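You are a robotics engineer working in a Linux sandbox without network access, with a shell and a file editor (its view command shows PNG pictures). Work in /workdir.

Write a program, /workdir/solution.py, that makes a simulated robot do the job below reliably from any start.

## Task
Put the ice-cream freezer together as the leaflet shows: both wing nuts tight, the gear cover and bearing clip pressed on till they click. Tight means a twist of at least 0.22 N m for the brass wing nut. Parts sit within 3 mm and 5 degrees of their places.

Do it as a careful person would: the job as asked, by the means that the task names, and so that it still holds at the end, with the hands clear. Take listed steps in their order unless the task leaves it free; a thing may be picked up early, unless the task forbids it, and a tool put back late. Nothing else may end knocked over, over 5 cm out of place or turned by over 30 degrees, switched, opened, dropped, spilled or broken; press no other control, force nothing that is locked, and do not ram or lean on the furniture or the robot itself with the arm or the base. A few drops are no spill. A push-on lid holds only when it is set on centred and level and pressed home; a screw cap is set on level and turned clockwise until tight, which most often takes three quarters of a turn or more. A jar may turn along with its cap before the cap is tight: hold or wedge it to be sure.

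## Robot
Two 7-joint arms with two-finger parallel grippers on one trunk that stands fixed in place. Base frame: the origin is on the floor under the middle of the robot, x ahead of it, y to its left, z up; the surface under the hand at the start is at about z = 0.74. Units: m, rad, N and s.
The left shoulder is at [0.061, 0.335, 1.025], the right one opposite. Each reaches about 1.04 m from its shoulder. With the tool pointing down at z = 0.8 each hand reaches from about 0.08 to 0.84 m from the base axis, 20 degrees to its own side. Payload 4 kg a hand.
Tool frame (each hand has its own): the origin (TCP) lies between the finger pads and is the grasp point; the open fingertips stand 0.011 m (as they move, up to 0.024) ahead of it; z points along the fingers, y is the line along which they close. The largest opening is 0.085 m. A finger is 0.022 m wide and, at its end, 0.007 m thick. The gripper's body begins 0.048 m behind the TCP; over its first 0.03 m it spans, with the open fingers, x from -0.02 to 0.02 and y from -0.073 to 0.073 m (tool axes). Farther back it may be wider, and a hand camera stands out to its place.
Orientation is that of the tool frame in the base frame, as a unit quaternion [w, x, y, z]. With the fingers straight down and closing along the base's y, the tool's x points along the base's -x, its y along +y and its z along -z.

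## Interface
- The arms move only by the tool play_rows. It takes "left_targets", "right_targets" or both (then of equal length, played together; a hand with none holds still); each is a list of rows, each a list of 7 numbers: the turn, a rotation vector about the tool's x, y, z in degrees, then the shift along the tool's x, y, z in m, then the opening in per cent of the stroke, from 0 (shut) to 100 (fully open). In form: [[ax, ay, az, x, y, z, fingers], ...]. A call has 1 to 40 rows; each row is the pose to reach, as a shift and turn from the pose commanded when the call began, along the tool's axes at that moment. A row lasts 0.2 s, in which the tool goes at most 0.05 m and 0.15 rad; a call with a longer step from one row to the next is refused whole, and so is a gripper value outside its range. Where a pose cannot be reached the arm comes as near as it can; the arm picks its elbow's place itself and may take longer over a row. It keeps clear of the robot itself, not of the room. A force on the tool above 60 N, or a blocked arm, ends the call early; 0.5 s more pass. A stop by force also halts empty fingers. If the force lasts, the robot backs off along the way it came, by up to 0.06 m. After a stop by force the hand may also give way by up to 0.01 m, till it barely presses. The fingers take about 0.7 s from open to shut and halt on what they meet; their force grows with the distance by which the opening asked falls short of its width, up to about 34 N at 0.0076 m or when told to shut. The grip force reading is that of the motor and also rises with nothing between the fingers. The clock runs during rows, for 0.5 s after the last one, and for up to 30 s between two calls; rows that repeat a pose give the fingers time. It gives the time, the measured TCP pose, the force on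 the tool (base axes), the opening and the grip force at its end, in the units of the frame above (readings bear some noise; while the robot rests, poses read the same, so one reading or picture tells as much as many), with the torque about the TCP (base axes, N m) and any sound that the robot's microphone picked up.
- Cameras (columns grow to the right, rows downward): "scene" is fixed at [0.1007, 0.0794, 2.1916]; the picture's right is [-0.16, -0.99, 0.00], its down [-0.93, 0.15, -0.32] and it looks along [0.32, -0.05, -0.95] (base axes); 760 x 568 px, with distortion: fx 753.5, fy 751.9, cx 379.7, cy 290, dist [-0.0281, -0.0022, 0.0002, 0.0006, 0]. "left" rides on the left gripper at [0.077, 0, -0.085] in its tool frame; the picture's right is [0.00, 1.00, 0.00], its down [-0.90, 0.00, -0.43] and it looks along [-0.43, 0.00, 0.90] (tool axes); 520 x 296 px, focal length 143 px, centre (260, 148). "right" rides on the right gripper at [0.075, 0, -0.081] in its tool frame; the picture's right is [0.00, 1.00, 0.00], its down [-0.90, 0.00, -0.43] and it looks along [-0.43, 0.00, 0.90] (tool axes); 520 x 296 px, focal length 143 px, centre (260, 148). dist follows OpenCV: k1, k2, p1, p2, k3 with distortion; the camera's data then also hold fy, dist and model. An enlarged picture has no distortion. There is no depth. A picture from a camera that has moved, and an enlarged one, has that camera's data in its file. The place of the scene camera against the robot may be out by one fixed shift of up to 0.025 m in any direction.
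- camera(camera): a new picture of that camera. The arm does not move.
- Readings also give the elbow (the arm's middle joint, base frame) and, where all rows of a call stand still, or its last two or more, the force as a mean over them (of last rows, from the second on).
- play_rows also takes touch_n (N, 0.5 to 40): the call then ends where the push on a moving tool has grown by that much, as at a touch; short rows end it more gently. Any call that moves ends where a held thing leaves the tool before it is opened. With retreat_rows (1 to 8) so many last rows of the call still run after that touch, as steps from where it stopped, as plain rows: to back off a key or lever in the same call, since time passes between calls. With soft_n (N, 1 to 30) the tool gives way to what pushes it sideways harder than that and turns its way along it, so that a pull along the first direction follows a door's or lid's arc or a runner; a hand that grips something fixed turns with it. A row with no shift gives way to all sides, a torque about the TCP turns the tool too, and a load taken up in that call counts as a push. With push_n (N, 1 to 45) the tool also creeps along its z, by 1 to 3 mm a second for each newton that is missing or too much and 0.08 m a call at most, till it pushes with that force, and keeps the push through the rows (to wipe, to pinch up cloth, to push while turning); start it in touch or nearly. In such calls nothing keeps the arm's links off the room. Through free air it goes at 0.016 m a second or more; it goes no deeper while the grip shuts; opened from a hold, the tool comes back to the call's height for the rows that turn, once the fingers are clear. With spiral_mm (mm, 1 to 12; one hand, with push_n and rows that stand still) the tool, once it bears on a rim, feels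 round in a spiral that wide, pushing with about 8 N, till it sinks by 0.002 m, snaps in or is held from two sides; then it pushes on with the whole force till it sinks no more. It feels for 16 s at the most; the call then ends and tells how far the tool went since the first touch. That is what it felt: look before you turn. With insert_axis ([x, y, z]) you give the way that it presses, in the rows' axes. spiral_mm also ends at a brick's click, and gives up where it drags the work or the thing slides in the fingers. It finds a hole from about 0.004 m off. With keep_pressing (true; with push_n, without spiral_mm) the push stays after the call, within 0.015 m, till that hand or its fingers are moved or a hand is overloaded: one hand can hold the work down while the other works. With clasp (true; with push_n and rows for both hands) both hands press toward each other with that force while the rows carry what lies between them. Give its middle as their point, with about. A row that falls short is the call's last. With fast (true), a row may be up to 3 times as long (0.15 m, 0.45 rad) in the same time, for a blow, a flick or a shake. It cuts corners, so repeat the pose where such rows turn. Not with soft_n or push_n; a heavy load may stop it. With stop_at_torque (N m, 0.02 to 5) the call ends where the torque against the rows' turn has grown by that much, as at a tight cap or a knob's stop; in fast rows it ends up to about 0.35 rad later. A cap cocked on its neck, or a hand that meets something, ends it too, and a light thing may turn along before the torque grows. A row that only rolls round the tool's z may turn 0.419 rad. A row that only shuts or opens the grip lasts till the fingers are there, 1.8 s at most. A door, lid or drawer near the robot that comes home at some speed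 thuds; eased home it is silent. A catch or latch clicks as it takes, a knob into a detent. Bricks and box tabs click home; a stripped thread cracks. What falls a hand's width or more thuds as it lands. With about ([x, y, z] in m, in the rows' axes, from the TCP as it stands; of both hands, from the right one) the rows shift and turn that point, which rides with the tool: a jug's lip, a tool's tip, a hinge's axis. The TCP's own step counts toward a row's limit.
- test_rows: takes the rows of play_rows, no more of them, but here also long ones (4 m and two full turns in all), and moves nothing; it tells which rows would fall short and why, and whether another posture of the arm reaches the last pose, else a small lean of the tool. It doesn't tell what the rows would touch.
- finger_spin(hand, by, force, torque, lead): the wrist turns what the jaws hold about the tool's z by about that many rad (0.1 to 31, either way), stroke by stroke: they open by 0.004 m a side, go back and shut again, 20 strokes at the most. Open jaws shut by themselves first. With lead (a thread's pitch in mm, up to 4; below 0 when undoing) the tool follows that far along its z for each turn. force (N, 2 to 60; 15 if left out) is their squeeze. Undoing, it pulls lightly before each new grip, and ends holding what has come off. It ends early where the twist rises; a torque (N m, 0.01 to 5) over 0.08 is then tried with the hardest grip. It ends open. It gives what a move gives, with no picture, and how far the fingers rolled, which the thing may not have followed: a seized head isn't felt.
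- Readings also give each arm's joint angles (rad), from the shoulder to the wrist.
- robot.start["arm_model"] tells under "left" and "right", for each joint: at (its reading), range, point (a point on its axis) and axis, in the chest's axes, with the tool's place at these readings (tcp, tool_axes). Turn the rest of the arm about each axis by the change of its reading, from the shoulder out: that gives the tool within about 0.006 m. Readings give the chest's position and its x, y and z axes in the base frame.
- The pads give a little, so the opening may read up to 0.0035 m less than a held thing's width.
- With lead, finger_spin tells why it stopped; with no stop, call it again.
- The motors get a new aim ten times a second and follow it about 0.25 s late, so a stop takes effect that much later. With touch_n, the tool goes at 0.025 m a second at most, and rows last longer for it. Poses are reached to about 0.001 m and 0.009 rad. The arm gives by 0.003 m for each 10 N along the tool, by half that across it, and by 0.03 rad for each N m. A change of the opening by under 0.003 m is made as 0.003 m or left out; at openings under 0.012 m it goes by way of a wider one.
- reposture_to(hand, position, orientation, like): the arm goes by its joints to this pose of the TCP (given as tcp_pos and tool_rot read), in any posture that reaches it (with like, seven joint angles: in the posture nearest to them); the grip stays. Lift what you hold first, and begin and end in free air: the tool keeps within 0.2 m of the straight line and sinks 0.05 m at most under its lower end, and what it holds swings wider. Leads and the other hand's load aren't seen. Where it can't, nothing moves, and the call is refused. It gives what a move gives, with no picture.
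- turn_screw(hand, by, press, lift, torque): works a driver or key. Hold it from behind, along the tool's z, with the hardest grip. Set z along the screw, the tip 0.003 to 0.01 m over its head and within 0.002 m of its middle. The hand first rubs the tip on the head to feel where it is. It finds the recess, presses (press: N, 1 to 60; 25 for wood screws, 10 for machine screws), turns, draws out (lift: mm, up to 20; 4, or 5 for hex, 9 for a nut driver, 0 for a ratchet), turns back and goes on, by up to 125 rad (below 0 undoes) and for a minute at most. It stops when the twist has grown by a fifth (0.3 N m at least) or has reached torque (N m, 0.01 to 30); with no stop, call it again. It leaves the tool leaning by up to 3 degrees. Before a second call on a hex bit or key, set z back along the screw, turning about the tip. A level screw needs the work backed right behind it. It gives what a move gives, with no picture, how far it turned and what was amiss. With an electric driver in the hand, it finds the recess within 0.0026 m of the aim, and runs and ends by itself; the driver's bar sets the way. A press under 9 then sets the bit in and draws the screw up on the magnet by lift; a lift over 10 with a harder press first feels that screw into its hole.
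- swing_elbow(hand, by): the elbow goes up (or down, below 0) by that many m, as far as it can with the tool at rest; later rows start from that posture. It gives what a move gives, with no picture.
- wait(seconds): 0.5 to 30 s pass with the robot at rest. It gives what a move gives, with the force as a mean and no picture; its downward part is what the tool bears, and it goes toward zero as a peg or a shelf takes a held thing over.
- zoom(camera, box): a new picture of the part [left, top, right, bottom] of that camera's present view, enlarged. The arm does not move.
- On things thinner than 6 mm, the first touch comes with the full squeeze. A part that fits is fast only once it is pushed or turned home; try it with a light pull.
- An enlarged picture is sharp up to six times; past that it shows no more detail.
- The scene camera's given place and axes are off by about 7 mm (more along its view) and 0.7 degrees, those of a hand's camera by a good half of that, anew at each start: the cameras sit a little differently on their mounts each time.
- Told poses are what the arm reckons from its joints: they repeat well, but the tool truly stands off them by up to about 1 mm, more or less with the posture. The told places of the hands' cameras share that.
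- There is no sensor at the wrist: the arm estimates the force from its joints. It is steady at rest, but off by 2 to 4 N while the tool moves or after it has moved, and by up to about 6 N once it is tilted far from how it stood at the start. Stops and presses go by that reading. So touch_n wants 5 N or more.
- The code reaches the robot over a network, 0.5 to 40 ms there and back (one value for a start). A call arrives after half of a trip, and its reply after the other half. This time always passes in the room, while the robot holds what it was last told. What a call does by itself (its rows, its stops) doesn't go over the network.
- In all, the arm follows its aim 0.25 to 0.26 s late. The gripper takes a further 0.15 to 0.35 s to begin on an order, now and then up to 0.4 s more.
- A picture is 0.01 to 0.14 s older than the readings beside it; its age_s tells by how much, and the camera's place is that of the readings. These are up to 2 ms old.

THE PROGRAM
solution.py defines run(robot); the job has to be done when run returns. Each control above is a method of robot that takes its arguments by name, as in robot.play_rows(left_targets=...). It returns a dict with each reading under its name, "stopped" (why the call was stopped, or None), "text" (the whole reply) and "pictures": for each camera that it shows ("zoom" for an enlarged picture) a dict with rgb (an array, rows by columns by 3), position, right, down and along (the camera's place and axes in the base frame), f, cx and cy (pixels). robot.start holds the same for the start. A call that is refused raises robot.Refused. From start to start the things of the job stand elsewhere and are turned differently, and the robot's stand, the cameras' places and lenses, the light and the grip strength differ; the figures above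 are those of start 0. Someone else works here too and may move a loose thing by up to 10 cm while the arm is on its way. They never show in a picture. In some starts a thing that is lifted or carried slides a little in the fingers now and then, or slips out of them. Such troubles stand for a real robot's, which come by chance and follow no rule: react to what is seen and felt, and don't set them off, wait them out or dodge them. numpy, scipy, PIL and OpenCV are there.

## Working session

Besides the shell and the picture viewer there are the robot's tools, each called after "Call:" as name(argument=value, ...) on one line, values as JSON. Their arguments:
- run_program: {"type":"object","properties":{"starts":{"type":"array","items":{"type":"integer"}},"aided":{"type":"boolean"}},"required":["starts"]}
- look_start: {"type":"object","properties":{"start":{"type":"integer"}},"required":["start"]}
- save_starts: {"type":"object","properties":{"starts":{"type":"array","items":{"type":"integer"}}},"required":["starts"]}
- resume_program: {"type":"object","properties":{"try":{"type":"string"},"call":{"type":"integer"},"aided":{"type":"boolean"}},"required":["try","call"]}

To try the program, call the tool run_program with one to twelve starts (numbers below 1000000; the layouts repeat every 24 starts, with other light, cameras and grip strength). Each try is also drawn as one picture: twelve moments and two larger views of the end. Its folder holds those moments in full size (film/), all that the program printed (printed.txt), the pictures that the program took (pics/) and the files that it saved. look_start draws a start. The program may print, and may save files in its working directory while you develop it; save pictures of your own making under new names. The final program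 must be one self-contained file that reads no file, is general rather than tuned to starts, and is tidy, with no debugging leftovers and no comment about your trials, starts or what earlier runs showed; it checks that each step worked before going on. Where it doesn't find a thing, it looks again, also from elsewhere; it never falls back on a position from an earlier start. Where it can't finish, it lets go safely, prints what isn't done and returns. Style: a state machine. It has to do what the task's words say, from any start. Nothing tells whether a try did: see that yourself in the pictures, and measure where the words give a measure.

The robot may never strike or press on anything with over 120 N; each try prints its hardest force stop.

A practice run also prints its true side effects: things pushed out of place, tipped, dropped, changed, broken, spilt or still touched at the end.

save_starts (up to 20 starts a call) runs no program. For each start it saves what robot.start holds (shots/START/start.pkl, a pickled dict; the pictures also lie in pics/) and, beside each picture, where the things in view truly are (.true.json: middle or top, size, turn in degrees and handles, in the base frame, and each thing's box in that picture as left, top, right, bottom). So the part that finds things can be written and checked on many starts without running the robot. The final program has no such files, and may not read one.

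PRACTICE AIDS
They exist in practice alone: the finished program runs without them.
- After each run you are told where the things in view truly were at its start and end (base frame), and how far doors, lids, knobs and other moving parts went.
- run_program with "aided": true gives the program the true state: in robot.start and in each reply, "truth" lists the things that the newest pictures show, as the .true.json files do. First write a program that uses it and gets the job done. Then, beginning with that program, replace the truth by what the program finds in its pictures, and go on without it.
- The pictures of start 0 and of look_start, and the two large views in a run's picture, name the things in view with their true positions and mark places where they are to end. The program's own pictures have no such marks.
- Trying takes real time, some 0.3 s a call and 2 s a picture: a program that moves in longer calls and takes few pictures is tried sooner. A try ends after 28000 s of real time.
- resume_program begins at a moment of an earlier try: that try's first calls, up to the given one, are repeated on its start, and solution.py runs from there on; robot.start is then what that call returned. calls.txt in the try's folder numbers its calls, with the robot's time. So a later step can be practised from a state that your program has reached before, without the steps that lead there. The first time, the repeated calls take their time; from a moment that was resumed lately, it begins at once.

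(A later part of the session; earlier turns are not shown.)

```bash
cd /workdir && wc -l src/*.py && ls runs | tail -20
```

```text
  223 src/a_geometry.py
  236 src/b_parts.py
  150 src/c_vision.py
  234 src/d_arm.py
  124 src/e_search.py
  155 src/f_plan.py
  627 src/g_job.py
 1749 total
016_start51
016_start57
017_start72
017_start74
017_start76
017_start78
017_start79
017_start80
017_start83
017_start84
017_start85
017_start86
017_start87
017_start89
018_start72
018_start74
018_start83
018_start84
018_start85
018_start89
```

```bash
cd /workdir && cat src/a_geometry.py src/b_parts.py
```

```text
"""Assembles the hand-cranked ice-cream freezer, step by step as the leaflet shows.

Every part is a small model made of prisms and tubes. The models are fitted to the pictures of the hand cameras, and
they also serve to choose grasps that are within reach and clear of everything else.
Lengths are in mm and angles in degrees; a pose is a 4 x 4 matrix.
"""
from contextlib import suppress
from dataclasses import dataclass, field
from functools import cached_property, lru_cache
from itertools import product

import cv2
import numpy as np
from numpy.linalg import inv, norm
from scipy.ndimage import distance_transform_edt
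from scipy.spatial import ConvexHull
from scipy.spatial.transform import Rotation

TABLE = 740.0


class Trouble(Exception):
    """Something did not go as planned; the text says what."""


# ---------------------------------------------------------------------------------------------------------- geometry

def rigid(rotation, position):
    matrix = np.eye(4)
    matrix[:3, :3], matrix[:3, 3] = rotation, position
    return matrix


def pose(x=0.0, y=0.0, z=0.0, yaw=0.0, pitch=0.0, roll=0.0):
    return rigid(Rotation.from_euler("ZYX", [yaw, pitch, roll], degrees=True).as_matrix(), (x, y, z))


def twist(change):
    """The pose made by a shift (first three numbers) and a rotation vector (last three)."""
    return rigid(Rotation.from_rotvec(change[3:], degrees=True).as_matrix(), change[:3])


def turn_of(matrix):
    return Rotation.from_matrix(matrix[:3, :3]).as_rotvec(degrees=True)


def shifted(matrix, x=0.0, y=0.0, z=0.0):
    return rigid(np.eye(3), (x, y, z)) @ matrix


def apply(matrix, points):
    return np.asarray(points, float) @ matrix[:3, :3].T + matrix[:3, 3]


def yaw_of(matrix):
    return np.degrees(np.arctan2(matrix[..., 1, 0], matrix[..., 0, 0]))


def angle_between(a, b):
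    return np.degrees(np.arccos(np.clip((a * b).sum(-1) / (norm(a, axis=-1) * norm(b, axis=-1)), -1, 1)))


def wrap(angle, period=360.0):
    return (angle + period / 2) % period - period / 2


def unit(vectors):
    return vectors / (norm(vectors, axis=-1, keepdims=True) + 1e-12)


def along_lines(starts, ends, spacing=1.5, most=30):
    """Points spread along straight lines, with the direction of the line at each."""
    points, tangents = [], []
    for a, b in zip(np.asarray(starts, float), np.asarray(ends, float)):
        count = int(np.clip(norm(b - a) / spacing, 1, most))
        points.append(a + np.outer((np.arange(count) + 1) / (count + 1), b - a))
        tangents.append(np.tile(unit(b - a), (count, 1)))
    return np.concatenate(points), np.concatenate(tangents)


def along_circle(radius, z):
    angles = np.linspace(0, 2 * np.pi, int(np.clip(4 * radius, 20, 120)), endpoint=False)
    cos, sin = np.cos(angles), np.sin(angles)
    return np.c_[radius * cos, radius * sin, np.full(len(cos), z)], np.c_[-sin, cos, 0 * cos]


def joined(pairs):
    return tuple(np.concatenate(column) for column in zip(*pairs))


def spread(low, high, spacing=5.0):
    return np.linspace(low, high, int(np.ceil(abs(high - low) / spacing)) + 1)


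class Prism:
    """A convex outline drawn out from z0 to z1, in the frame `at` of its part."""

    def __init__(self, outline, z0, z1, colour=None, at=np.eye(4), drawn=True):
        outline = np.array(outline, float)
        hull = ConvexHull(outline)
        self.outline, self.z0, self.z1 = outline[hull.vertices], z0, z1
        self.colour, self.at, self.drawn = colour, at, drawn
        self.normals = np.r_[np.c_[hull.equations[:, :2], np.zeros(len(hull.equations))], [[0, 0, 1], [0, 0, -1]]]
        self.offsets = np.r_[-hull.equations[:, 2], z1, -z0]
        self.corners = np.array([(x, y, z) for z in (z0, z1) for x, y in self.outline])

    @cached_property
    def frame_lines(self):
        low, high = np.split(self.corners, 2)
        return along_lines(np.r_[low, high, low], np.r_[np.roll(low, 1, 0), np.roll(high, 1, 0), high])

    def edges(self, eye):
        return self.frame_lines

    def skin(self):
        rim = np.r_[self.outline, along_lines(self.outline, np.roll(self.outline, 1, 0), 5.0, 99)[0]]
        low, high = self.outline.min(0), self.outline.max(0)
        face = np.array(list(product(spread(low[0], high[0]), spread(low[1], high[1]), (self.z0, self.z1))))
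        return np.r_[[(x, y, z) for x, y in rim for z in spread(self.z0, self.z1)], face[self.gap(face) < 1e-6]]

    def gap(self, points):
        return (points @ self.normals.T - self.offsets).max(1)

    def hides(self, points, eye, margin):
        room = self.offsets + margin - points @ self.normals.T
        rate = (eye - points) @ self.normals.T
        rate[np.abs(rate) < 1e-9] = 1e-9
        enters = np.where(rate < 0, room / rate, 0).max(1)
        leaves = np.where(rate > 0, room / rate, 1).min(1)
        return np.maximum(enters, 0) < np.minimum(leaves, 1)


def box(x0, x1, y0, y1, z0, z1, colour=None, **options):
    return Prism(list(product((x0, x1), (y0, y1))), z0, z1, colour, **options)


class Tube:
    """A cylinder about the z axis of the frame `at`, hollow if it has a bore."""

    def __init__(self, radius, z0, z1, colour=None, bore=0.0, at=np.eye(4), drawn=True):
        self.radius, self.bore, self.z0, self.z1 = radius, bore, z0, z1
        self.colour, self.at, self.drawn = colour, at, drawn

    @cached_property
    def rims(self):
        return joined(along_circle(r, z) for r in (self.radius, self.bore) if r for z in (self.z0, self.z1))

    def edges(self, eye):
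        half = np.arccos(min(1.0, self.radius / max(np.hypot(eye[0], eye[1]), 1e-6)))
        angles = np.arctan2(eye[1], eye[0]) + np.array([half, -half])
        feet = np.c_[self.radius * np.cos(angles), self.radius * np.sin(angles), [self.z0] * 2]
        return joined([self.rims, along_lines(feet, feet + (0, 0, self.z1 - self.z0))])

    def skin(self):
        rings = set(product({self.radius, self.bore or self.radius}, spread(self.z0, self.z1)))
        rings |= set(product(spread(self.bore, self.radius), (self.z0, self.z1)))
        return np.array([(r * np.cos(a), r * np.sin(a), z) for r, z in rings
                         for a in np.linspace(0, 2 * np.pi, int(1.3 * r) + 4, endpoint=False)])

    def gap(self, points):
        r = np.hypot(points[:, 0], points[:, 1])
        inner = self.bore - r if self.bore else -r - self.radius
        return np.max([r - self.radius, inner, self.z0 - points[:, 2], points[:, 2] - self.z1], axis=0)

    def hides(self, points, eye, margin):
        ray = eye - points
        rise = np.where(np.abs(ray[:, 2]) < 1e-9, 1e-9, ray[:, 2])
        ends = (np.array([[self.z0 - margin], [self.z1 + margin]]) - points[:, 2]) / rise
        first, last = np.clip(np.sort(ends, axis=0), 0, 1)
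        nearest = np.clip(-(points[:, :2] * ray[:, :2]).sum(1) / ((ray[:, :2] ** 2).sum(1) + 1e-12), first, last)
        least, *outer = (norm(points[:, :2] + ray[:, :2] * t[:, None], axis=1) for t in (nearest, first, last))
        return (last > first) & (least < self.radius + margin) & (np.maximum(*outer) > self.bore - margin)


def circle(radius, z, x=0.0, y=0.0):
    points, tangents = along_circle(radius, z)
    return points + (x, y, 0), tangents


def square(half, z, x=0.0):
    corners = np.array([(x + half, half, z), (x - half, half, z), (x - half, -half, z), (x + half, -half, z)])
    return along_lines(corners, np.roll(corners, 1, 0), 1.0)


class Shape:
    """Solids, and marks: further edges that show in a picture."""

    def __init__(self, solids, marks=()):
        self.solids, self.marks = solids, list(marks)
        self.into = [inv(solid.at) for solid in solids]

    @cached_property
    def points(self):
        return np.concatenate([apply(solid.at, solid.skin()) for solid in self.solids])

    @cached_property
    def middle(self):
        return (self.points.min(0) + self.points.max(0)) / 2

    @cached_property
    def size(self):
        return norm(self.points - self.middle, axis=1).max()

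    def edges(self, eye):
        """The edges that the shape itself does not hide from an eye."""
        pairs = list(self.marks)
        for solid, into in zip(self.solids, self.into):
            if solid.drawn:
                points, tangents = solid.edges(apply(into, eye))
                pairs.append((apply(solid.at, points), tangents @ solid.at[:3, :3].T))
        points, tangents = joined(pairs)
        seen = ~self.hides(points, eye, -0.15)
        return points[seen], tangents[seen]

    def hides(self, points, eye, margin):
        hidden = np.zeros(len(points), bool)
        for solid, into in zip(self.solids, self.into):
            hidden |= solid.hides(apply(into, points), apply(into, eye), margin)
        return hidden

    def gap(self, points):
        """About the distance of each point from the shape; below zero inside it."""
        return np.min([solid.gap(apply(into, points)) for solid, into in zip(self.solids, self.into)], axis=0)


# ------------------------------------------------------------------------------------------------------------- parts

STUD = 99.1             # the studs' distance from the tub's axis
BEARING = 97.0          # the outer bearing's distance from the frame's axis
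NUT_ON, NUT_HOME = 167.0, 159.3     # a nut's height where it meets the thread, and where it bears on the frame
PITCH = 1.25
FREE_TURN = 2150.0      # how far a nut runs down its thread before it begins to bear
HALF_TURN = pose(yaw=180)
ALONG_X = pose(pitch=90)
UPRIGHT_XZ = pose(roll=90)


def both_sides(make):
    return [item for at in (np.eye(4), HALF_TURN) for item in make(at)]


def ends_shape(half_width, x0, x1, z):
    """The studs, and the outline of something flat about each of them."""
    corners = np.array([(x0, half_width, z), (x1, half_width, z), (x1, -half_width, z), (x0, -half_width, z)])
    return Shape(both_sides(lambda at: [Tube(3.9, 125, 175, "steel", at=at @ pose(STUD))]),
                 both_sides(lambda at: [along_lines(apply(at, corners[:3]), apply(at, corners[1:]))]))


def tub_shape():
    solids = [Tube(87.8, 0, 125, "wood", 78.1, drawn=False), Tube(80, 0, 12, "wood", drawn=False)]
    solids += both_sides(lambda at: [box(87, 115.6, -16.7, 16.7, 100, 125, "steel", at=at, drawn=False)])
    return Shape(solids + EARS.solids, [circle(87.8, 125), circle(78.1, 125), circle(53, 22)] + EARS.marks)


def dasher_shape():
    solids = [box(-41, 41, -5, 5, 0, 4.5, "steel"), box(-5, 5, -41, 41, 0, 4.5, "steel"), Tube(6, 4.5, 134, "steel"),
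              box(-4, 4, -4, 4, 134, 158.3, "steel"), box(-27, 27, -5.6, 5.6, 85.5, 91.5, "steel")]
    solids += both_sides(lambda at: [box(18, 24, -3, 3, 91.5, 106.8, "steel", at=at)] + [
        box(-1.2, 1.2, 0, 35, -7.5, 7.5, "steel", at=at @ pose(z=z, pitch=25)) for z in (28, 60)])
    return Shape(solids, [square(2.5, 160), square(1.8, 108, 21), square(1.8, 108, -21)])


def frame_shape():
    solids = [box(-114, 114, -14.8, 14.8, 0, 8.3, "blue"), Tube(33, 0, 40, "blue", 30), Tube(33, 0, 8, "blue", drawn=False),
              box(-8, 8, 31, 88, 0, 8.4, "blue")]
    solids += both_sides(lambda at: [box(31, 71.6, -5.8, 5.8, 8.3, 18, "blue", at=at)])
    for y0, y1 in ((38, 48), (88, 106)):
        solids += [box(-11.8, 11.8, y0, y1, 0, 23.6, "blue"), box(5.3, 11.8, y0, y1, 23.6, 36, "blue"),
                   box(-11.8, -5.3, y0, y1, 23.6, 36, "blue")]
    return Shape(solids, [circle(4.55, 8.3, STUD), circle(4.55, 8.3, -STUD), circle(7, 8)])


def nut_shape():
    wing = [(10.2, 0.9), (21, 12.8), (20.4, 21.4), (14.5, 21.4), (6, 11.3)]
    wings = both_sides(lambda at: [Prism(wing, -1.75, 1.75, "brass", at @ UPRIGHT_XZ)])
    return Shape([Tube(10, 0, 10.2, "brass")] + wings, [circle(8, 12.1), circle(4.4, 12.1)])


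def crank_shape():
    return Shape([Tube(8, -17.2, 17.2, "steel", at=ALONG_X), Tube(5, -38, 51.4, "steel", at=ALONG_X),
                  Tube(10, -46, -38, "brass", at=ALONG_X), box(51.4, 56.4, -61, 7, -6.3, 6.3, "steel"),
                  Tube(10.5, 58, 108, "red", at=pose(y=-54.2) @ ALONG_X)])


@dataclass(eq=False)
class Grip:
    """A way to hold a part: the fingertips' middle and the hand's headings, in the part's frame."""
    tips: tuple
    headings: tuple
    width: float
    play: float = 16.0          # how much wider the fingers stand before they close
    lean: float = 30.0
    cost: float = 0.0
    toe: float = 0.0            # how far a leaning hand may move aside, to bring its lower corner to the part


@dataclass(eq=False)
class Kind:
    name: str
    shape: Shape
    count: int = 1
    symmetry: int = 1           # how often the part looks the same in a full turn; 0 if it is round
    grips: list = field(default_factory=list)
    rest: np.ndarray = field(default_factory=lambda: np.eye(4))     # how it lies on the table at the start
    falls: tuple = ()           # how else it can come to lie there


ALL_ROUND = tuple(range(0, 360, 15))
ACROSS_Y, ACROSS_X = (0, 180), (90, 270)


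def wall_grips(radius, z, width, play):
    return [Grip(tuple(apply(pose(yaw=a), (radius, 0, z))), (a + 90, a - 90), width, play) for a in ALL_ROUND]


# What shows how the tub is turned: at first, with the spacers on, and with the frame on.
EARS = ends_shape(16.7, 90, 115.6, 125)
POSTS = Shape(EARS.solids, [circle(16, 151, STUD), circle(16, 151, -STUD)])
BRIDGE = ends_shape(14.8, 50, 114, 159.3)

TUB = Kind("tub", tub_shape(), symmetry=2, grips=wall_grips(83, 92, 11, 20))
CAN = Kind("cream cylinder", Shape([Tube(46, 0, 125, "steel", 43), Tube(46, 0, 3, "steel", drawn=False)]), symmetry=0,
           grips=wall_grips(44, 99, 4, 17))
DASHER = Kind("dasher", dasher_shape(), symmetry=2, grips=[Grip((0, 0, 112), ALL_ROUND, 12)])
STAND = Kind("drying stand", Shape([box(-50, 50, -35, 35, 0, 10, "wood"), box(-8, 8, -8, 8, 10, 86, "wood"),
                                    box(-36, 36, -5.6, 5.6, 86, 92, "wood")]
                                   + both_sides(lambda at: [box(28, 34, -3, 3, 92, 107, "wood", at=at)])), symmetry=2)
SCRAPER = Kind("scraper", Shape([Tube(7.5, -18, 0, "steel"), box(7, 19.4, -2.9, 2.9, -91.5, 0, "steel")],
                                [square(3.3, 0)]), count=2,
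               grips=[Grip(tuple(apply(pose(yaw=a), (1 if abs(a) < 10 else -4, 0, -13))), (a, a + 180), 14, 9, cost=abs(a) / 10)
                      for a in (0, -5, 5, -12, 12, -25, 25)],
               falls=[pose(z=4.3, pitch=-90) @ pose(yaw=a) @ pose(-13.2, z=66) for a in (104, -104)])
FALLEN_GRIPS = [Grip((x, 0, 1.2), ACROSS_Y, 13, 14, cost=abs(x) / 10) for x in (0, 14, -12)]     # in the level frame
LID = Kind("lid", Shape([Tube(48, 6, 10, "steel"), Tube(13.9, 10, 20, "steel", 6.7), Tube(42, 0, 6, "steel", drawn=False)]),
           symmetry=0, grips=[Grip((0, 0, 11.5), ALL_ROUND, 27, lean=30, toe=5)])
SPACER = Kind("spacer", Shape([Tube(16, 0, 26, "black", 5.8)]), count=2, symmetry=0,
              grips=[Grip((0, 0, 6), ALL_ROUND, 31)])
FRAME = Kind("gear frame", frame_shape(),
             grips=[Grip((0, 0, 20), (a + 90, a - 90), 65, cost=abs(a) / 10) for a in range(-45, 46, 15)])
NUT = Kind("wing nut", nut_shape(), count=2, symmetry=2,
           grips=[Grip((0, 0, 5), ACROSS_X, 42, 14, 40),
                  Grip((0, 0, 2), tuple(a + b for a in ACROSS_Y for b in (-20, 0, 20)), 19.5, 12, 40, 2, toe=6)])
GEAR = Kind("crown gear", Shape([Tube(26, 0, 5.7, "brass"), Tube(8.9, 5.7, 22, "brass")], [square(4.6, 22)]), symmetry=4,
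            grips=[Grip((0, 0, 10.5), ALL_ROUND, 17, 9, lean=35, toe=5)])
CRANK = Kind("crank", crank_shape(), grips=[Grip((0, 0, -6), ACROSS_Y, 16)], rest=pose(z=9.8, pitch=2, roll=-5.8))
COVER = Kind("gear cover", Shape([Tube(36.5, 0, 8.5, "blue"), Tube(33.5, 8.5, 10.5, "blue"), Tube(8.9, 16, 27.2, "brass"),
                                  Tube(20, 10.5, 14.5, "blue", drawn=False)], [circle(7, 29.3)]),
             symmetry=0, grips=[Grip((0, 0, 16.5), ALL_ROUND, 17.5, lean=35, toe=5)])
CLIP = Kind("bearing clip", Shape([box(-15.8, 15.8, -8.85, 8.85, 12.6, 19.7, "black")] + both_sides(
    lambda at: [box(12.5, 15.8, -8.85, 8.85, 0, 12.6, "black", at=at)])), symmetry=2,
            grips=[Grip((0, 0, 6), ACROSS_X, 32, 14, 45, toe=3), Grip((0, 0, 6), ACROSS_Y, 17.7, 14, 45, 2)])

ON_STAND = [at @ pose(31, z=110.4, pitch=4) for at in (np.eye(4), HALF_TURN)]


@dataclass(eq=False)
class Step:
    """One step of the leaflet. Places and spots are in the frame of the part that takes the new one."""
    kind: Kind
    base: Kind
    places: list                # each place is a list of poses that are all right
    entries: tuple              # the heights above its place at which the part begins to fit into something
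    spots: tuple = ()           # where to look at the base; if empty, at the entry of the place
    window: float = 60.0
    rests: tuple = (np.eye(4),)     # how the part may settle once it is let go, from its place
    clicks: bool = False        # whether it has to be pressed home from there


def turned(place, yaws):
    return [place @ pose(yaw=a) for a in yaws]


def on_studs(z, yaws):
    return [turned(pose(x, z=z), yaws) for x in (STUD, -STUD)]


STEPS = [
    Step(CAN, TUB, [turned(pose(z=12), ALL_ROUND)], (12,), [(0, 0, 23)], 190),
    Step(DASHER, CAN, [turned(pose(z=4), ACROSS_Y)], (122,), [(0, 0, 125)], 120),
    Step(SCRAPER, DASHER, [[at @ pose(21.4, z=109.7)] for at in (np.eye(4), HALF_TURN)], (105, 75, 17), [(0, 0, 108)], 80),
    Step(LID, CAN, [turned(pose(z=119), ALL_ROUND)], (35, 6), [(0, 0, 125)], 120),
    Step(SPACER, TUB, on_studs(125, ALL_ROUND), (50, 33)),
    Step(FRAME, TUB, [[pose(z=151)]], (24, 7), [(STUD, 0, 175), (-STUD, 0, 175)], rests=(np.eye(4), pose(z=2.7, roll=-10))),
    Step(NUT, TUB, on_studs(NUT_ON, ALL_ROUND), (8,)),
    Step(GEAR, DASHER, [turned(pose(z=143), range(0, 360, 90))], (17,), [(0, 0, 160)], 45),
    Step(CRANK, FRAME, [[pose(0, 67, 29, yaw=90)]], (10,), [(0, 60, 36)], 130, rests=(pose(roll=90),)),
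    Step(COVER, FRAME, [turned(pose(z=37), ALL_ROUND)], (3,), [(0, 0, 40)], 100, clicks=True),
    Step(CLIP, FRAME, [turned(pose(0, BEARING, 25.3), ACROSS_Y)], (11,), [(0, BEARING, 36)], 60, clicks=True),
]


class Thing:
    """A part in the room. It rides on its anchor, which is another thing, an arm or nothing."""

    def __init__(self, kind, where, anchor=None, fall=None):
        self.kind, self.shape, self.anchor, self.local = kind, kind.shape, anchor, None
        self.fallen, self.done, self.screwed = fall is not None, False, 0.0
        self.rest = fall if self.fallen else kind.rest
        self.pose = where

    @property
    def pose(self):
        return self.local if self.anchor is None else self.anchor.pose @ self.local

    @pose.setter
    def pose(self, where):
        self.local = where if self.anchor is None else inv(self.anchor.pose) @ where

    def ride_on(self, anchor):
        where = self.pose
        self.anchor = anchor
        self.pose = where

    @property
    def middle(self):
        return apply(self.pose, self.shape.middle)

    @property
    def points(self):
        return apply(self.pose, self.shape.points)


# -------------------------------------------------------------------------------------------------------------- hand

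STROKE = 85.0
DOWN = pose(roll=180)           # the tool points down, with its camera on the +x side
CAMERA = np.array([77.0, 0.0, -85.0])


def advance(width):
    """How far the fingers have moved ahead on closing to this width."""
    return np.sqrt(57.15 ** 2 - (width / 2 - 6.28) ** 2) - 44.2


@lru_cache(maxsize=None)
def hand_shape(width, closing_to=None, with_wrist=False):
    half, tip = width / 2, 11 + advance(width)
    end = tip if closing_to is None else 11 + advance(closing_to)
    inner = [(half + 1, tip - 38), (half + 13, tip - 38), (38, -66), (38, -105), (7, -105), (7, -48)]
    outer = [(half + 13, tip - 41), (half + 33, tip - 49), (63 + width / 8, -66 - width / 4), (56, -78 - width / 5), (30, -80)]
    across = pose(yaw=90, roll=90)
    solids = both_sides(lambda at: [box(-11.3, 11.3, half, half + 7, tip - 38, end, at=at),
                                    box(-7.5, 7.5, half + 7, half + 13, tip - 38, end - 7, at=at),
                                    Prism(inner, -19.5, 19.5, at=at @ across), Prism(outer, -13.5, 13.5, at=at @ across)])
    solids.append(box(-19.5, 19.5, -7, 7, -105, -48))
    if with_wrist:
        solids += [Tube(40, -150, -103), Tube(48, -330, -150), box(-55, 0, -18, 18, -121, -84),
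                   box(35, 100, -18, 18, -125, -76), box(0, 80, -50, 50, -200, -124)]
    return Shape(solids)


def finger_edges(width):
    """The edges of the finger pads as the hand's own camera sees them, in the tool frame."""
    half, ahead, starts, ends = width / 2, advance(width), [], []
    for side in (1, -1):
        corners = [(12.6, side * (half + y), ahead + z) for y, z in ((0.74, -28.2), (0.74, 5.1), (5.8, 5.1), (5.8, -28.2))]
        starts += corners + [(-10.5, side * half, ahead - 24), (-7, side * half, ahead + 10.2)]
        ends += corners[1:] + corners[:1] + [(-10.5, side * half, ahead + 7), (7, side * half, ahead + 10.2)]
    return along_lines(starts, ends, 1.0)
```

```bash
cd /workdir && cat src/c_vision.py src/d_arm.py
```

```text
# ------------------------------------------------------------------------------------------------------------ vision

FLAT = (4, 4, 0, 0, 0, 6)       # how far a fit may go in x, y, z and about them: a part that stands on something
ROUND = (4, 4, 0, 0, 0, 0)      # the same for a round part
COARSE, FINE = (4, 3, 2, 1.4, 1, 0.7, 0.5, 0.35), (1.5, 1, 0.7, 0.5, 0.35, 0.25)


class View:
    """A picture from a hand camera, with the pose and the opening of the hand at that moment."""

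    def __init__(self, picture, arm, tool):
        self.rgb, self.focal = picture["rgb"], picture["f"]
        self.centre = np.array([picture["cx"], picture["cy"]]) - 0.5
        self.arm, self.tool, self.width = arm, tool, arm.width

    @cached_property
    def soft(self):
        return cv2.GaussianBlur(16 * np.sqrt(self.rgb.astype(np.float32) + 4), (0, 0), 0.7)

    @property
    def camera(self):
        return self.tool @ self.arm.mount

    def pixels(self, in_camera):
        return in_camera[..., :2] / np.maximum(in_camera[..., 2:], 1.0) * self.focal + self.centre

    def project(self, points):
        return self.pixels(apply(inv(self.camera), points))

    def shows(self, points, others=()):
        """Which of the points lie in the picture and are hidden neither by the hand nor by the other things."""
        pixels, eye = self.project(points), self.camera[:3, 3]
        seen = (pixels > 3).all(1) & (pixels < np.array(self.rgb.shape[1::-1]) - 4).all(1)
        if not seen.any():
            return seen
        middle = points[seen].mean(0)
        reach, ray = norm(points[seen] - middle, axis=1).max(), unit(eye - middle)
        screens = [(hand_shape(round(self.width)), self.tool, 1.0)]
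        screens += [(thing.shape, thing.pose, -0.15) for thing in others
                    if norm(np.cross(thing.middle - middle, ray)) < reach + thing.shape.size]
        for shape, where, margin in screens:
            into = inv(where)
            seen[seen] = ~shape.hides(apply(into, points[seen]), apply(into, eye), margin)
        return seen

    def steps_across(self, pixels, normals, length):
        """The changes of colour met on short lines through the pixels: how far along, and how marked they are."""
        offsets = np.arange(-length, length + 0.01, 0.5)
        profile = 0
        for aside in (-1.5, 0, 1.5):
            grid = (pixels + aside * normals[:, ::-1] * (-1, 1))[:, None] + normals[:, None] * offsets[:, None]
            profile = profile + cv2.remap(self.soft, grid.astype(np.float32), None, cv2.INTER_CUBIC,
                                          borderMode=cv2.BORDER_REPLICATE) / 3
        slope = norm(profile[:, 2:] - profile[:, :-2], axis=2)
        before, here, after = slope[:, :-2], slope[:, 1:-1], slope[:, 2:]
        where = offsets[2:-2] + 0.25 * (before - after) / np.minimum(before - 2 * here + after, -1e-6)
        weight = np.where((here > before) & (here >= after) & (here > 3), (here / (here + 15)) ** 2, 0)
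        best = np.argsort(-weight, axis=1)[:, :6]
        return np.take_along_axis(where, best, 1), np.take_along_axis(weight, best, 1)


def edge_terms(view, where, points, tangents, blur):
    """Compares model edges with a picture, in units of the blur (mm) that is allowed for.

    Gives the steps of colour near each point, their weights, and how the point moves across its edge when the model
    (first six columns) or the camera (last six) is shifted and turned.
    """
    into = inv(view.camera) @ where
    seen = apply(into, points)
    pixels = view.pixels(seen)
    normals = unit(view.pixels(seen + 0.1 * tangents @ into[:3, :3].T) - pixels)[:, ::-1] * (-1, 1)
    scale = max(0.6, blur * view.focal / np.median(seen[:, 2]))
    offsets, weights = view.steps_across(pixels, normals, max(3.0, 3 * scale))
    pull = np.c_[normals, -(normals * seen[:, :2]).sum(1) / seen[:, 2]] * view.focal / seen[:, 2:]
    local = pull @ into[:3, :3]
    motion = np.c_[local, np.radians(np.cross(points, local)), -pull, -np.radians(np.cross(seen, pull))]
    return offsets / scale, weights, motion / scale


def thing_terms(thing, views, others, blur, inside=np.eye(4)):
    """The edge terms of a thing, for changes in a frame in which the thing has the pose `inside`."""
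    terms, frame = [], thing.pose @ inv(inside)
    for view in views:
        points, tangents = thing.shape.edges(apply(inv(thing.pose), view.camera[:3, 3]))
        seen = view.shows(apply(thing.pose, points), [other for other in others if other is not thing])
        if seen.any():
            terms.append(edge_terms(view, frame, apply(inside, points[seen]), tangents[seen] @ inside[:3, :3].T, blur))
    return terms


def solve(terms, freedom, gone):
    """The change that best lays the model edges on the steps of colour, and the share of the edges that find one."""
    offsets, weights, motion = joined(terms)
    free = np.flatnonzero(freedom)
    motion, stiffness = motion[:, free], 1 / np.asarray(freedom, float)[free] ** 2
    change = np.zeros(len(freedom))
    for _ in range(8):
        claim = weights * np.exp(-0.5 * (offsets - (motion @ change[free])[:, None]) ** 2)
        total = claim.sum(1)
        aim, trust = (claim * offsets).sum(1) / (total + 1e-12), total / (total + 0.1)
        change[free] = np.linalg.solve((motion.T * trust) @ motion + np.diag(stiffness),
                                       motion.T @ (trust * aim) - stiffness * gone[free])
    return change, trust.mean()


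def fit(thing, views, others, freedom=FLAT, blurs=FINE, about=None):
    """Moves a thing to where the pictures show it. Gives the share of its edges that were found.

    The freedom is counted in the frame `about`, or else in the level frame on which the thing rests.
    """
    gone, share, inside = np.zeros(6), 0.0, thing.rest if about is None else inv(about) @ thing.pose
    for blur in blurs:
        terms = thing_terms(thing, views, others, blur, inside)
        if sum(len(term[0]) for term in terms) < 15:
            return 0.0
        change, share = solve(terms, freedom, gone)
        thing.pose = thing.pose @ inv(inside) @ twist(change) @ inside
        gone += change
    return share


def best_fit(thing, guesses, views, others, freedom=FLAT, blurs=COARSE, about=None):
    """Fits a thing from each of the poses, with a wide and a narrow catch, and keeps the best. Gives its share."""
    results = []
    for guess, first in product(guesses, {0, max(len(blurs) - 5, 0)}):
        thing.pose = guess
        results.append((fit(thing, views, others, freedom, blurs[first:], about), thing.pose))
    share, thing.pose = max(results, key=lambda result: result[0])
    return share


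def fit_mount(arm, finger_views, blurs, thing=None, views=()):
    """Finds how a camera sits on its hand, from the fingers and from a thing seen with the wrist turned."""
    freedom, gone, share = np.r_[np.multiply(FLAT, thing is not None), 8, 8, 8, 0.7, 0.7, 0.7], np.zeros(12), 0.0
    for blur in blurs:
        terms = thing_terms(thing, views, (), blur) if views else []
        for view in finger_views:
            points, tangents = finger_edges(view.width)
            pixels = view.project(apply(view.tool, points))
            seen = (pixels > 3).all(1) & (pixels < np.array(view.rgb.shape[1::-1]) - 4).all(1)
            offsets, weights, motion = edge_terms(view, view.tool, points[seen], tangents[seen], blur)
            terms.append((offsets, weights, motion * np.repeat((0, 1), 6)))
        change, share = solve(terms, freedom, gone)
        arm.mount = arm.mount @ twist(change[6:])
        if thing is not None:
            thing.pose = thing.pose @ twist(change[:6])
        gone += change
    return share


# -------------------------------------------------------------------------------------------------------------- arms

UPPER_ARM, FOREARM, WRIST_TO_TCP = 420.8, 314.3, 309.5
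REACH = 722.0                   # from the shoulder to the wrist, with a little in hand
WRIST_TURN, WRIST_BEND = 150.0, 112.0
ROW_SHIFT, ROW_TURN, MOST_ROWS = 42.0, 7.0, 40
GIVE = 0.6                      # mm for each newton with which the tool presses down
PICTURE, FOCAL = np.array([520, 296]), 143.0
EASY_POSTURE = [-0.33, 0.15, 0.0, 1.55, 0.0, 1.4, 0.33]     # elbow up, every joint far from its stops


def picture_axes(picture):
    return Rotation.from_matrix(np.c_[picture["right"], picture["down"], picture["along"]]).as_matrix()


class Arm:
    def __init__(self, robot, side):
        self.robot, self.side = robot, side
        self.sign = 1 if side == "left" else -1
        self.shoulder = np.array([60.0, 335.0 * self.sign, 1025.0])
        self.parking = pose(400, 450 * self.sign, 1080) @ DOWN
        self.load, self.grip, self.cramped, self.heard = None, None, False, ""
        self.read(robot.start)
        self.opening = STROKE
        self.told_mount = self.pose[:3, :3].T @ picture_axes(robot.start["pictures"][side])
        self.mount = rigid(self.told_mount, CAMERA)

    def read(self, reply):
        w, x, y, z = reply[self.side + "_tool_rot"]
        self.pose = rigid(Rotation.from_quat([x, y, z, w]).as_matrix(), 1000 * np.array(reply[self.side + "_tcp_pos"]))
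        self.aim = self.pose        # what the arm is told to reach; it lies below the pose while the tool presses
        self.width = 1000 * reply[self.side + "_grip_width"]
        self.force, self.torque = np.array(reply[self.side + "_ft_force"]), reply[self.side + "_ft_torque"][2]
        self.wrist_turn = -self.sign * np.degrees(reply[self.side + "_joint angles"][6])
        self.stopped = reply["stopped"]
        self.heard += str(reply.get("heard") or "")
        if self.load is not None and not self.holds:
            raise Trouble(f"the {self.load.kind.name} has slipped out of the fingers")

    @property
    def holds(self):
        return self.load is not None and self.width > max(self.grip.width - 5, 1.5)

    # reach

    def to_wrist(self, poses):
        return poses[..., :3, 3] - WRIST_TO_TCP * poses[..., :3, 2] - self.shoulder

    def bearing(self, poses):
        wrist = self.to_wrist(poses)
        return np.degrees(np.arctan2(wrist[..., 1], wrist[..., 0]))

    def stretch(self, poses):
        return norm(self.to_wrist(poses), axis=-1)

    def bend(self, poses):
        """The angle between the forearm and the tool, with the elbow up."""
        wrist, length, bearing = self.to_wrist(poses), self.stretch(poses), np.radians(self.bearing(poses))
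        cosine = (FOREARM ** 2 + length ** 2 - UPPER_ARM ** 2) / (2 * FOREARM * length)
        rise = np.arcsin(wrist[..., 2] / length) - np.arccos(np.clip(cosine, -1, 1))
        forearm = np.stack([np.cos(rise) * np.cos(bearing), np.cos(rise) * np.sin(bearing), np.sin(rise)], axis=-1)
        return angle_between(forearm, poses[..., :3, 2])

    def strain(self, poses):
        """How awkward the poses are for this arm; infinite where it cannot take them."""
        length, bend, turn = self.stretch(poses), self.bend(poses), np.abs(wrap(yaw_of(poses) - self.bearing(poses)))
        possible = (length <= REACH) & (length > 340) & (bend < WRIST_BEND) & (bend > 25) & (turn < WRIST_TURN)
        return np.where(possible, (np.maximum(length - 690, 0) / 20) ** 2 + (turn / 120) ** 4, np.inf)

    def within_reach(self, target):
        """The pose, leaned toward the shoulder as far as it takes to reach it."""
        axis = unit(np.cross(target[:3, 3] - self.shoulder, (0, 0, 1)))
        for lean in np.arange(0, 50, 0.5):
            leaned = rigid(Rotation.from_rotvec(lean * axis, degrees=True).as_matrix() @ target[:3, :3], target[:3, 3])
            if self.stretch(leaned) <= REACH + 3 and self.bend(leaned) <= WRIST_BEND + 1:
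                break
        return leaned

    # motion

    def coordinates(self, target):
        """Position, heading, pitch and roll, with the heading counted so that the wrist never passes its stop."""
        heading, pitch, roll = Rotation.from_matrix((target @ DOWN)[:3, :3]).as_euler("ZYX", degrees=True)
        middle = self.bearing(target) + (self.wrist_turn if target is self.pose else 0)
        return np.r_[target[:3, 3], middle + wrap(heading - middle), pitch, roll]

    def line(self, start, goal, step):
        """Poses on a straight line that starts and ends gently."""
        a, b = self.coordinates(start), self.coordinates(goal)
        count = int(1.5 * max(norm((b - a)[:3]) / step, norm((b - a)[3:]) / ROW_TURN)) + 1
        shares = np.arange(1, count + 1) / count
        return [self.within_reach(pose(*(a + (b - a) * s * s * (3 - 2 * s))) @ DOWN) for s in shares]

    def play(self, poses, **options):
        """Plays the poses as rows, with further rows wherever a step would be too long."""
        path, last = [], self.aim
        for target in poses:
            step = inv(last) @ target
            change = np.r_[step[:3, 3], turn_of(step)]
            count = int(max(norm(change[:3]) / (ROW_SHIFT + 1), norm(change[3:]) / (ROW_TURN + 0.3))) + 1
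            path += [last @ twist(change * (i + 1) / count) for i in range(count)]
            last = target
        while path:
            now, path, rows = path[:MOST_ROWS], path[MOST_ROWS:], []
            for target in now:
                step = inv(self.aim) @ target
                rows.append([*map(float, turn_of(step)), *map(float, step[:3, 3] / 1000), 100 * self.opening / STROKE])
            self.read(self.robot.play_rows(**{self.side + "_targets": rows}, **options))
            if self.stopped or self.misses(now[-1]):
                return

    def misses(self, target):
        miss = inv(target) @ self.pose
        return norm(miss[:3, 3]) > 5 or norm(turn_of(miss)) > 1.2

    def move(self, *goals, step=ROW_SHIFT, opening=None):
        """Goes through free air, and checks that it has arrived."""
        if opening is not None:
            self.opening = float(np.clip(opening, 0, STROKE))
        path = []
        for start, goal in zip((self.pose,) + goals, goals):
            path += self.line(start, goal, step)
        self.play(path + path[-1:])
        if not self.stopped and self.misses(path[-1]) and norm((self.pose - path[-1])[:3, 3]) < 25 and norm(self.force) < 9:
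            self.play(path[-1:] * 2)
        if self.stopped:
            raise Trouble(f"the {self.side} arm was stopped: {self.stopped}")
        if self.misses(path[-1]):
            self.cramped = True
            raise Trouble(f"the {self.side} arm could not reach its goal")

    def glide(self, goal, step, **options):
        """Goes straight and at an even, low speed."""
        change = inv(self.aim) @ goal
        change = np.r_[change[:3, 3], turn_of(change)]
        count = int(max(norm(change[:3]), norm(change[3:])) / step) + 1
        self.play([self.aim @ twist(change * (i + 1) / count) for i in range(count)], **options)
        if not self.stopped and self.pose[2, 3] - goal[2, 3] > 2.5:
            self.aim = goal

    def set_fingers(self, opening):
        self.opening = float(np.clip(opening, 0, STROKE))
        self.play([self.pose] * 2)

    def release(self):
        opening, self.load, self.grip = self.grip.width + self.grip.play, None, None
        self.set_fingers(max(opening, self.width))

    def bear_down(self, force, depth):
        """Presses straight down, harder step by step and giving way sideways, until something snaps or sinks that deep."""
        start = self.pose[2, 3]
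        for _ in range(20):
            if self.force[2] >= force or "snap" in self.heard or start - self.pose[2, 3] > depth:
                return
            aim = shifted(self.aim, *np.clip(0.2 * self.force[:2], -1.5, 1.5), -3)
            self.play([aim] * 2)
            if self.stopped:
                return
            self.aim = aim

    def feel_round(self):
        """Feels for the hole under the held part, in a spiral."""
        self.play([self.aim] * 3, push_n=10, spiral_mm=4, insert_axis=list(map(float, -self.pose[2, :3])))
        if not self.stopped and self.force[2] > 5:
            self.aim = shifted(self.pose, z=-GIVE * self.force[2])

    def roll(self, angle, per_row, advance_by=0.0, **options):
        """Turns the tool about its own axis; with the tool pointing down, clockwise."""
        count = int(abs(angle) / per_row - 1e-6) + 1
        rows = [[0, 0, float(angle * share), 0, 0, float(advance_by * share / 1000), 100 * self.opening / STROKE]
                for share in np.arange(1, count + 1) / count]
        self.read(self.robot.play_rows(**{self.side + "_targets": rows}, **options))

    def unwind(self, target):
        """Goes to the pose by its joints, into the easy posture."""
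        x, y, z, w = Rotation.from_matrix(target[:3, :3]).as_quat()
        self.cramped = False
        self.read(self.robot.reposture_to(hand=self.side, position=list(map(float, target[:3, 3] / 1000)),
                                          orientation=list(map(float, (w, x, y, z))), like=EASY_POSTURE))

    # camera

    def look(self, point=None, size=None):
        """A picture; if a point is given, enlarged so that it spans `size` there."""
        if point is None:
            return self.view_of(self.robot.camera(camera=self.side)["pictures"][self.side])
        x, y, depth = apply(inv(self.pose @ self.mount), point)
        depth = max(depth, 30.0)
        half = PICTURE / PICTURE[1] * np.clip(FOCAL * size / 2 / depth, 25, PICTURE[1] / 2)
        middle = np.clip(PICTURE / 2 + FOCAL * np.array([x, y]) / depth, half, PICTURE - half)
        corners = [int(round(value)) for value in (*(middle - half), *(middle + half))]
        return self.view_of(self.robot.zoom(camera=self.side, box=corners)["pictures"]["zoom"])

    def view_of(self, picture):
        return View(picture, self, rigid(picture_axes(picture) @ self.told_mount.T, self.pose[:3, 3]))

    def over(self, point, turned_like, z):
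        """The pose at height z, turned like the given one, that has the camera straight above the point."""
        target = rigid(turned_like[:3, :3], (*point[:2], z))
        for _ in range(3):
            camera = (self.within_reach(target) @ self.mount)[:3, 3]
            target = shifted(target, *(point[:2] - camera[:2]))
        return target

    def viewpoint(self, points, turned_like, z):
        """A pose at height z with a free view of the points: as nearly over the first, and so turned, as can be."""
        changes = np.array(list(product(range(-120, 121, 15), range(-120, 121, 15), range(-180, 180, 30))))
        tools = np.tile(pose(z=z), (len(changes), 1, 1))
        tools[:, :3, :3] = Rotation.from_rotvec(changes * (0, 0, 1), degrees=True).as_matrix() @ turned_like[:3, :3]
        tools[:, :2, 3] = points[0, :2] + changes[:, :2] - tools[:, :2, :3] @ self.mount[:3, 3]
        costs = norm(changes[:, :2], axis=1) / 40 + np.abs(changes[:, 2]) / 15 + self.strain(tools)
        least, best = np.inf, None
        for index in np.argsort(costs):
            if costs[index] >= least:
                break
            hidden = self.hides(tools[index], points)
            if (cost := costs[index] + 10 * hidden.mean() + 4 * hidden[0]) < least:
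                least, best = cost, tools[index]
        if best is None:
            raise Trouble(f"the {self.side} camera cannot get over its work")
        return best

    def hides(self, tool, points):
        """Which of the points the camera would not see, past the hand and its load, with the tool at that pose."""
        points, eye = apply(inv(tool), points), self.mount[:3, 3]
        seen = apply(inv(self.mount), points)
        hidden = (FOCAL * np.abs(seen[:, :2]) > 0.45 * PICTURE * seen[:, 2:]).any(1)
        hidden |= hand_shape(round(self.width)).hides(points, eye, 2.0)
        if self.load is not None:
            into = inv(self.load.local)
            hidden |= self.load.shape.hides(apply(into, points), apply(into, eye), 3.0)
        return hidden
```

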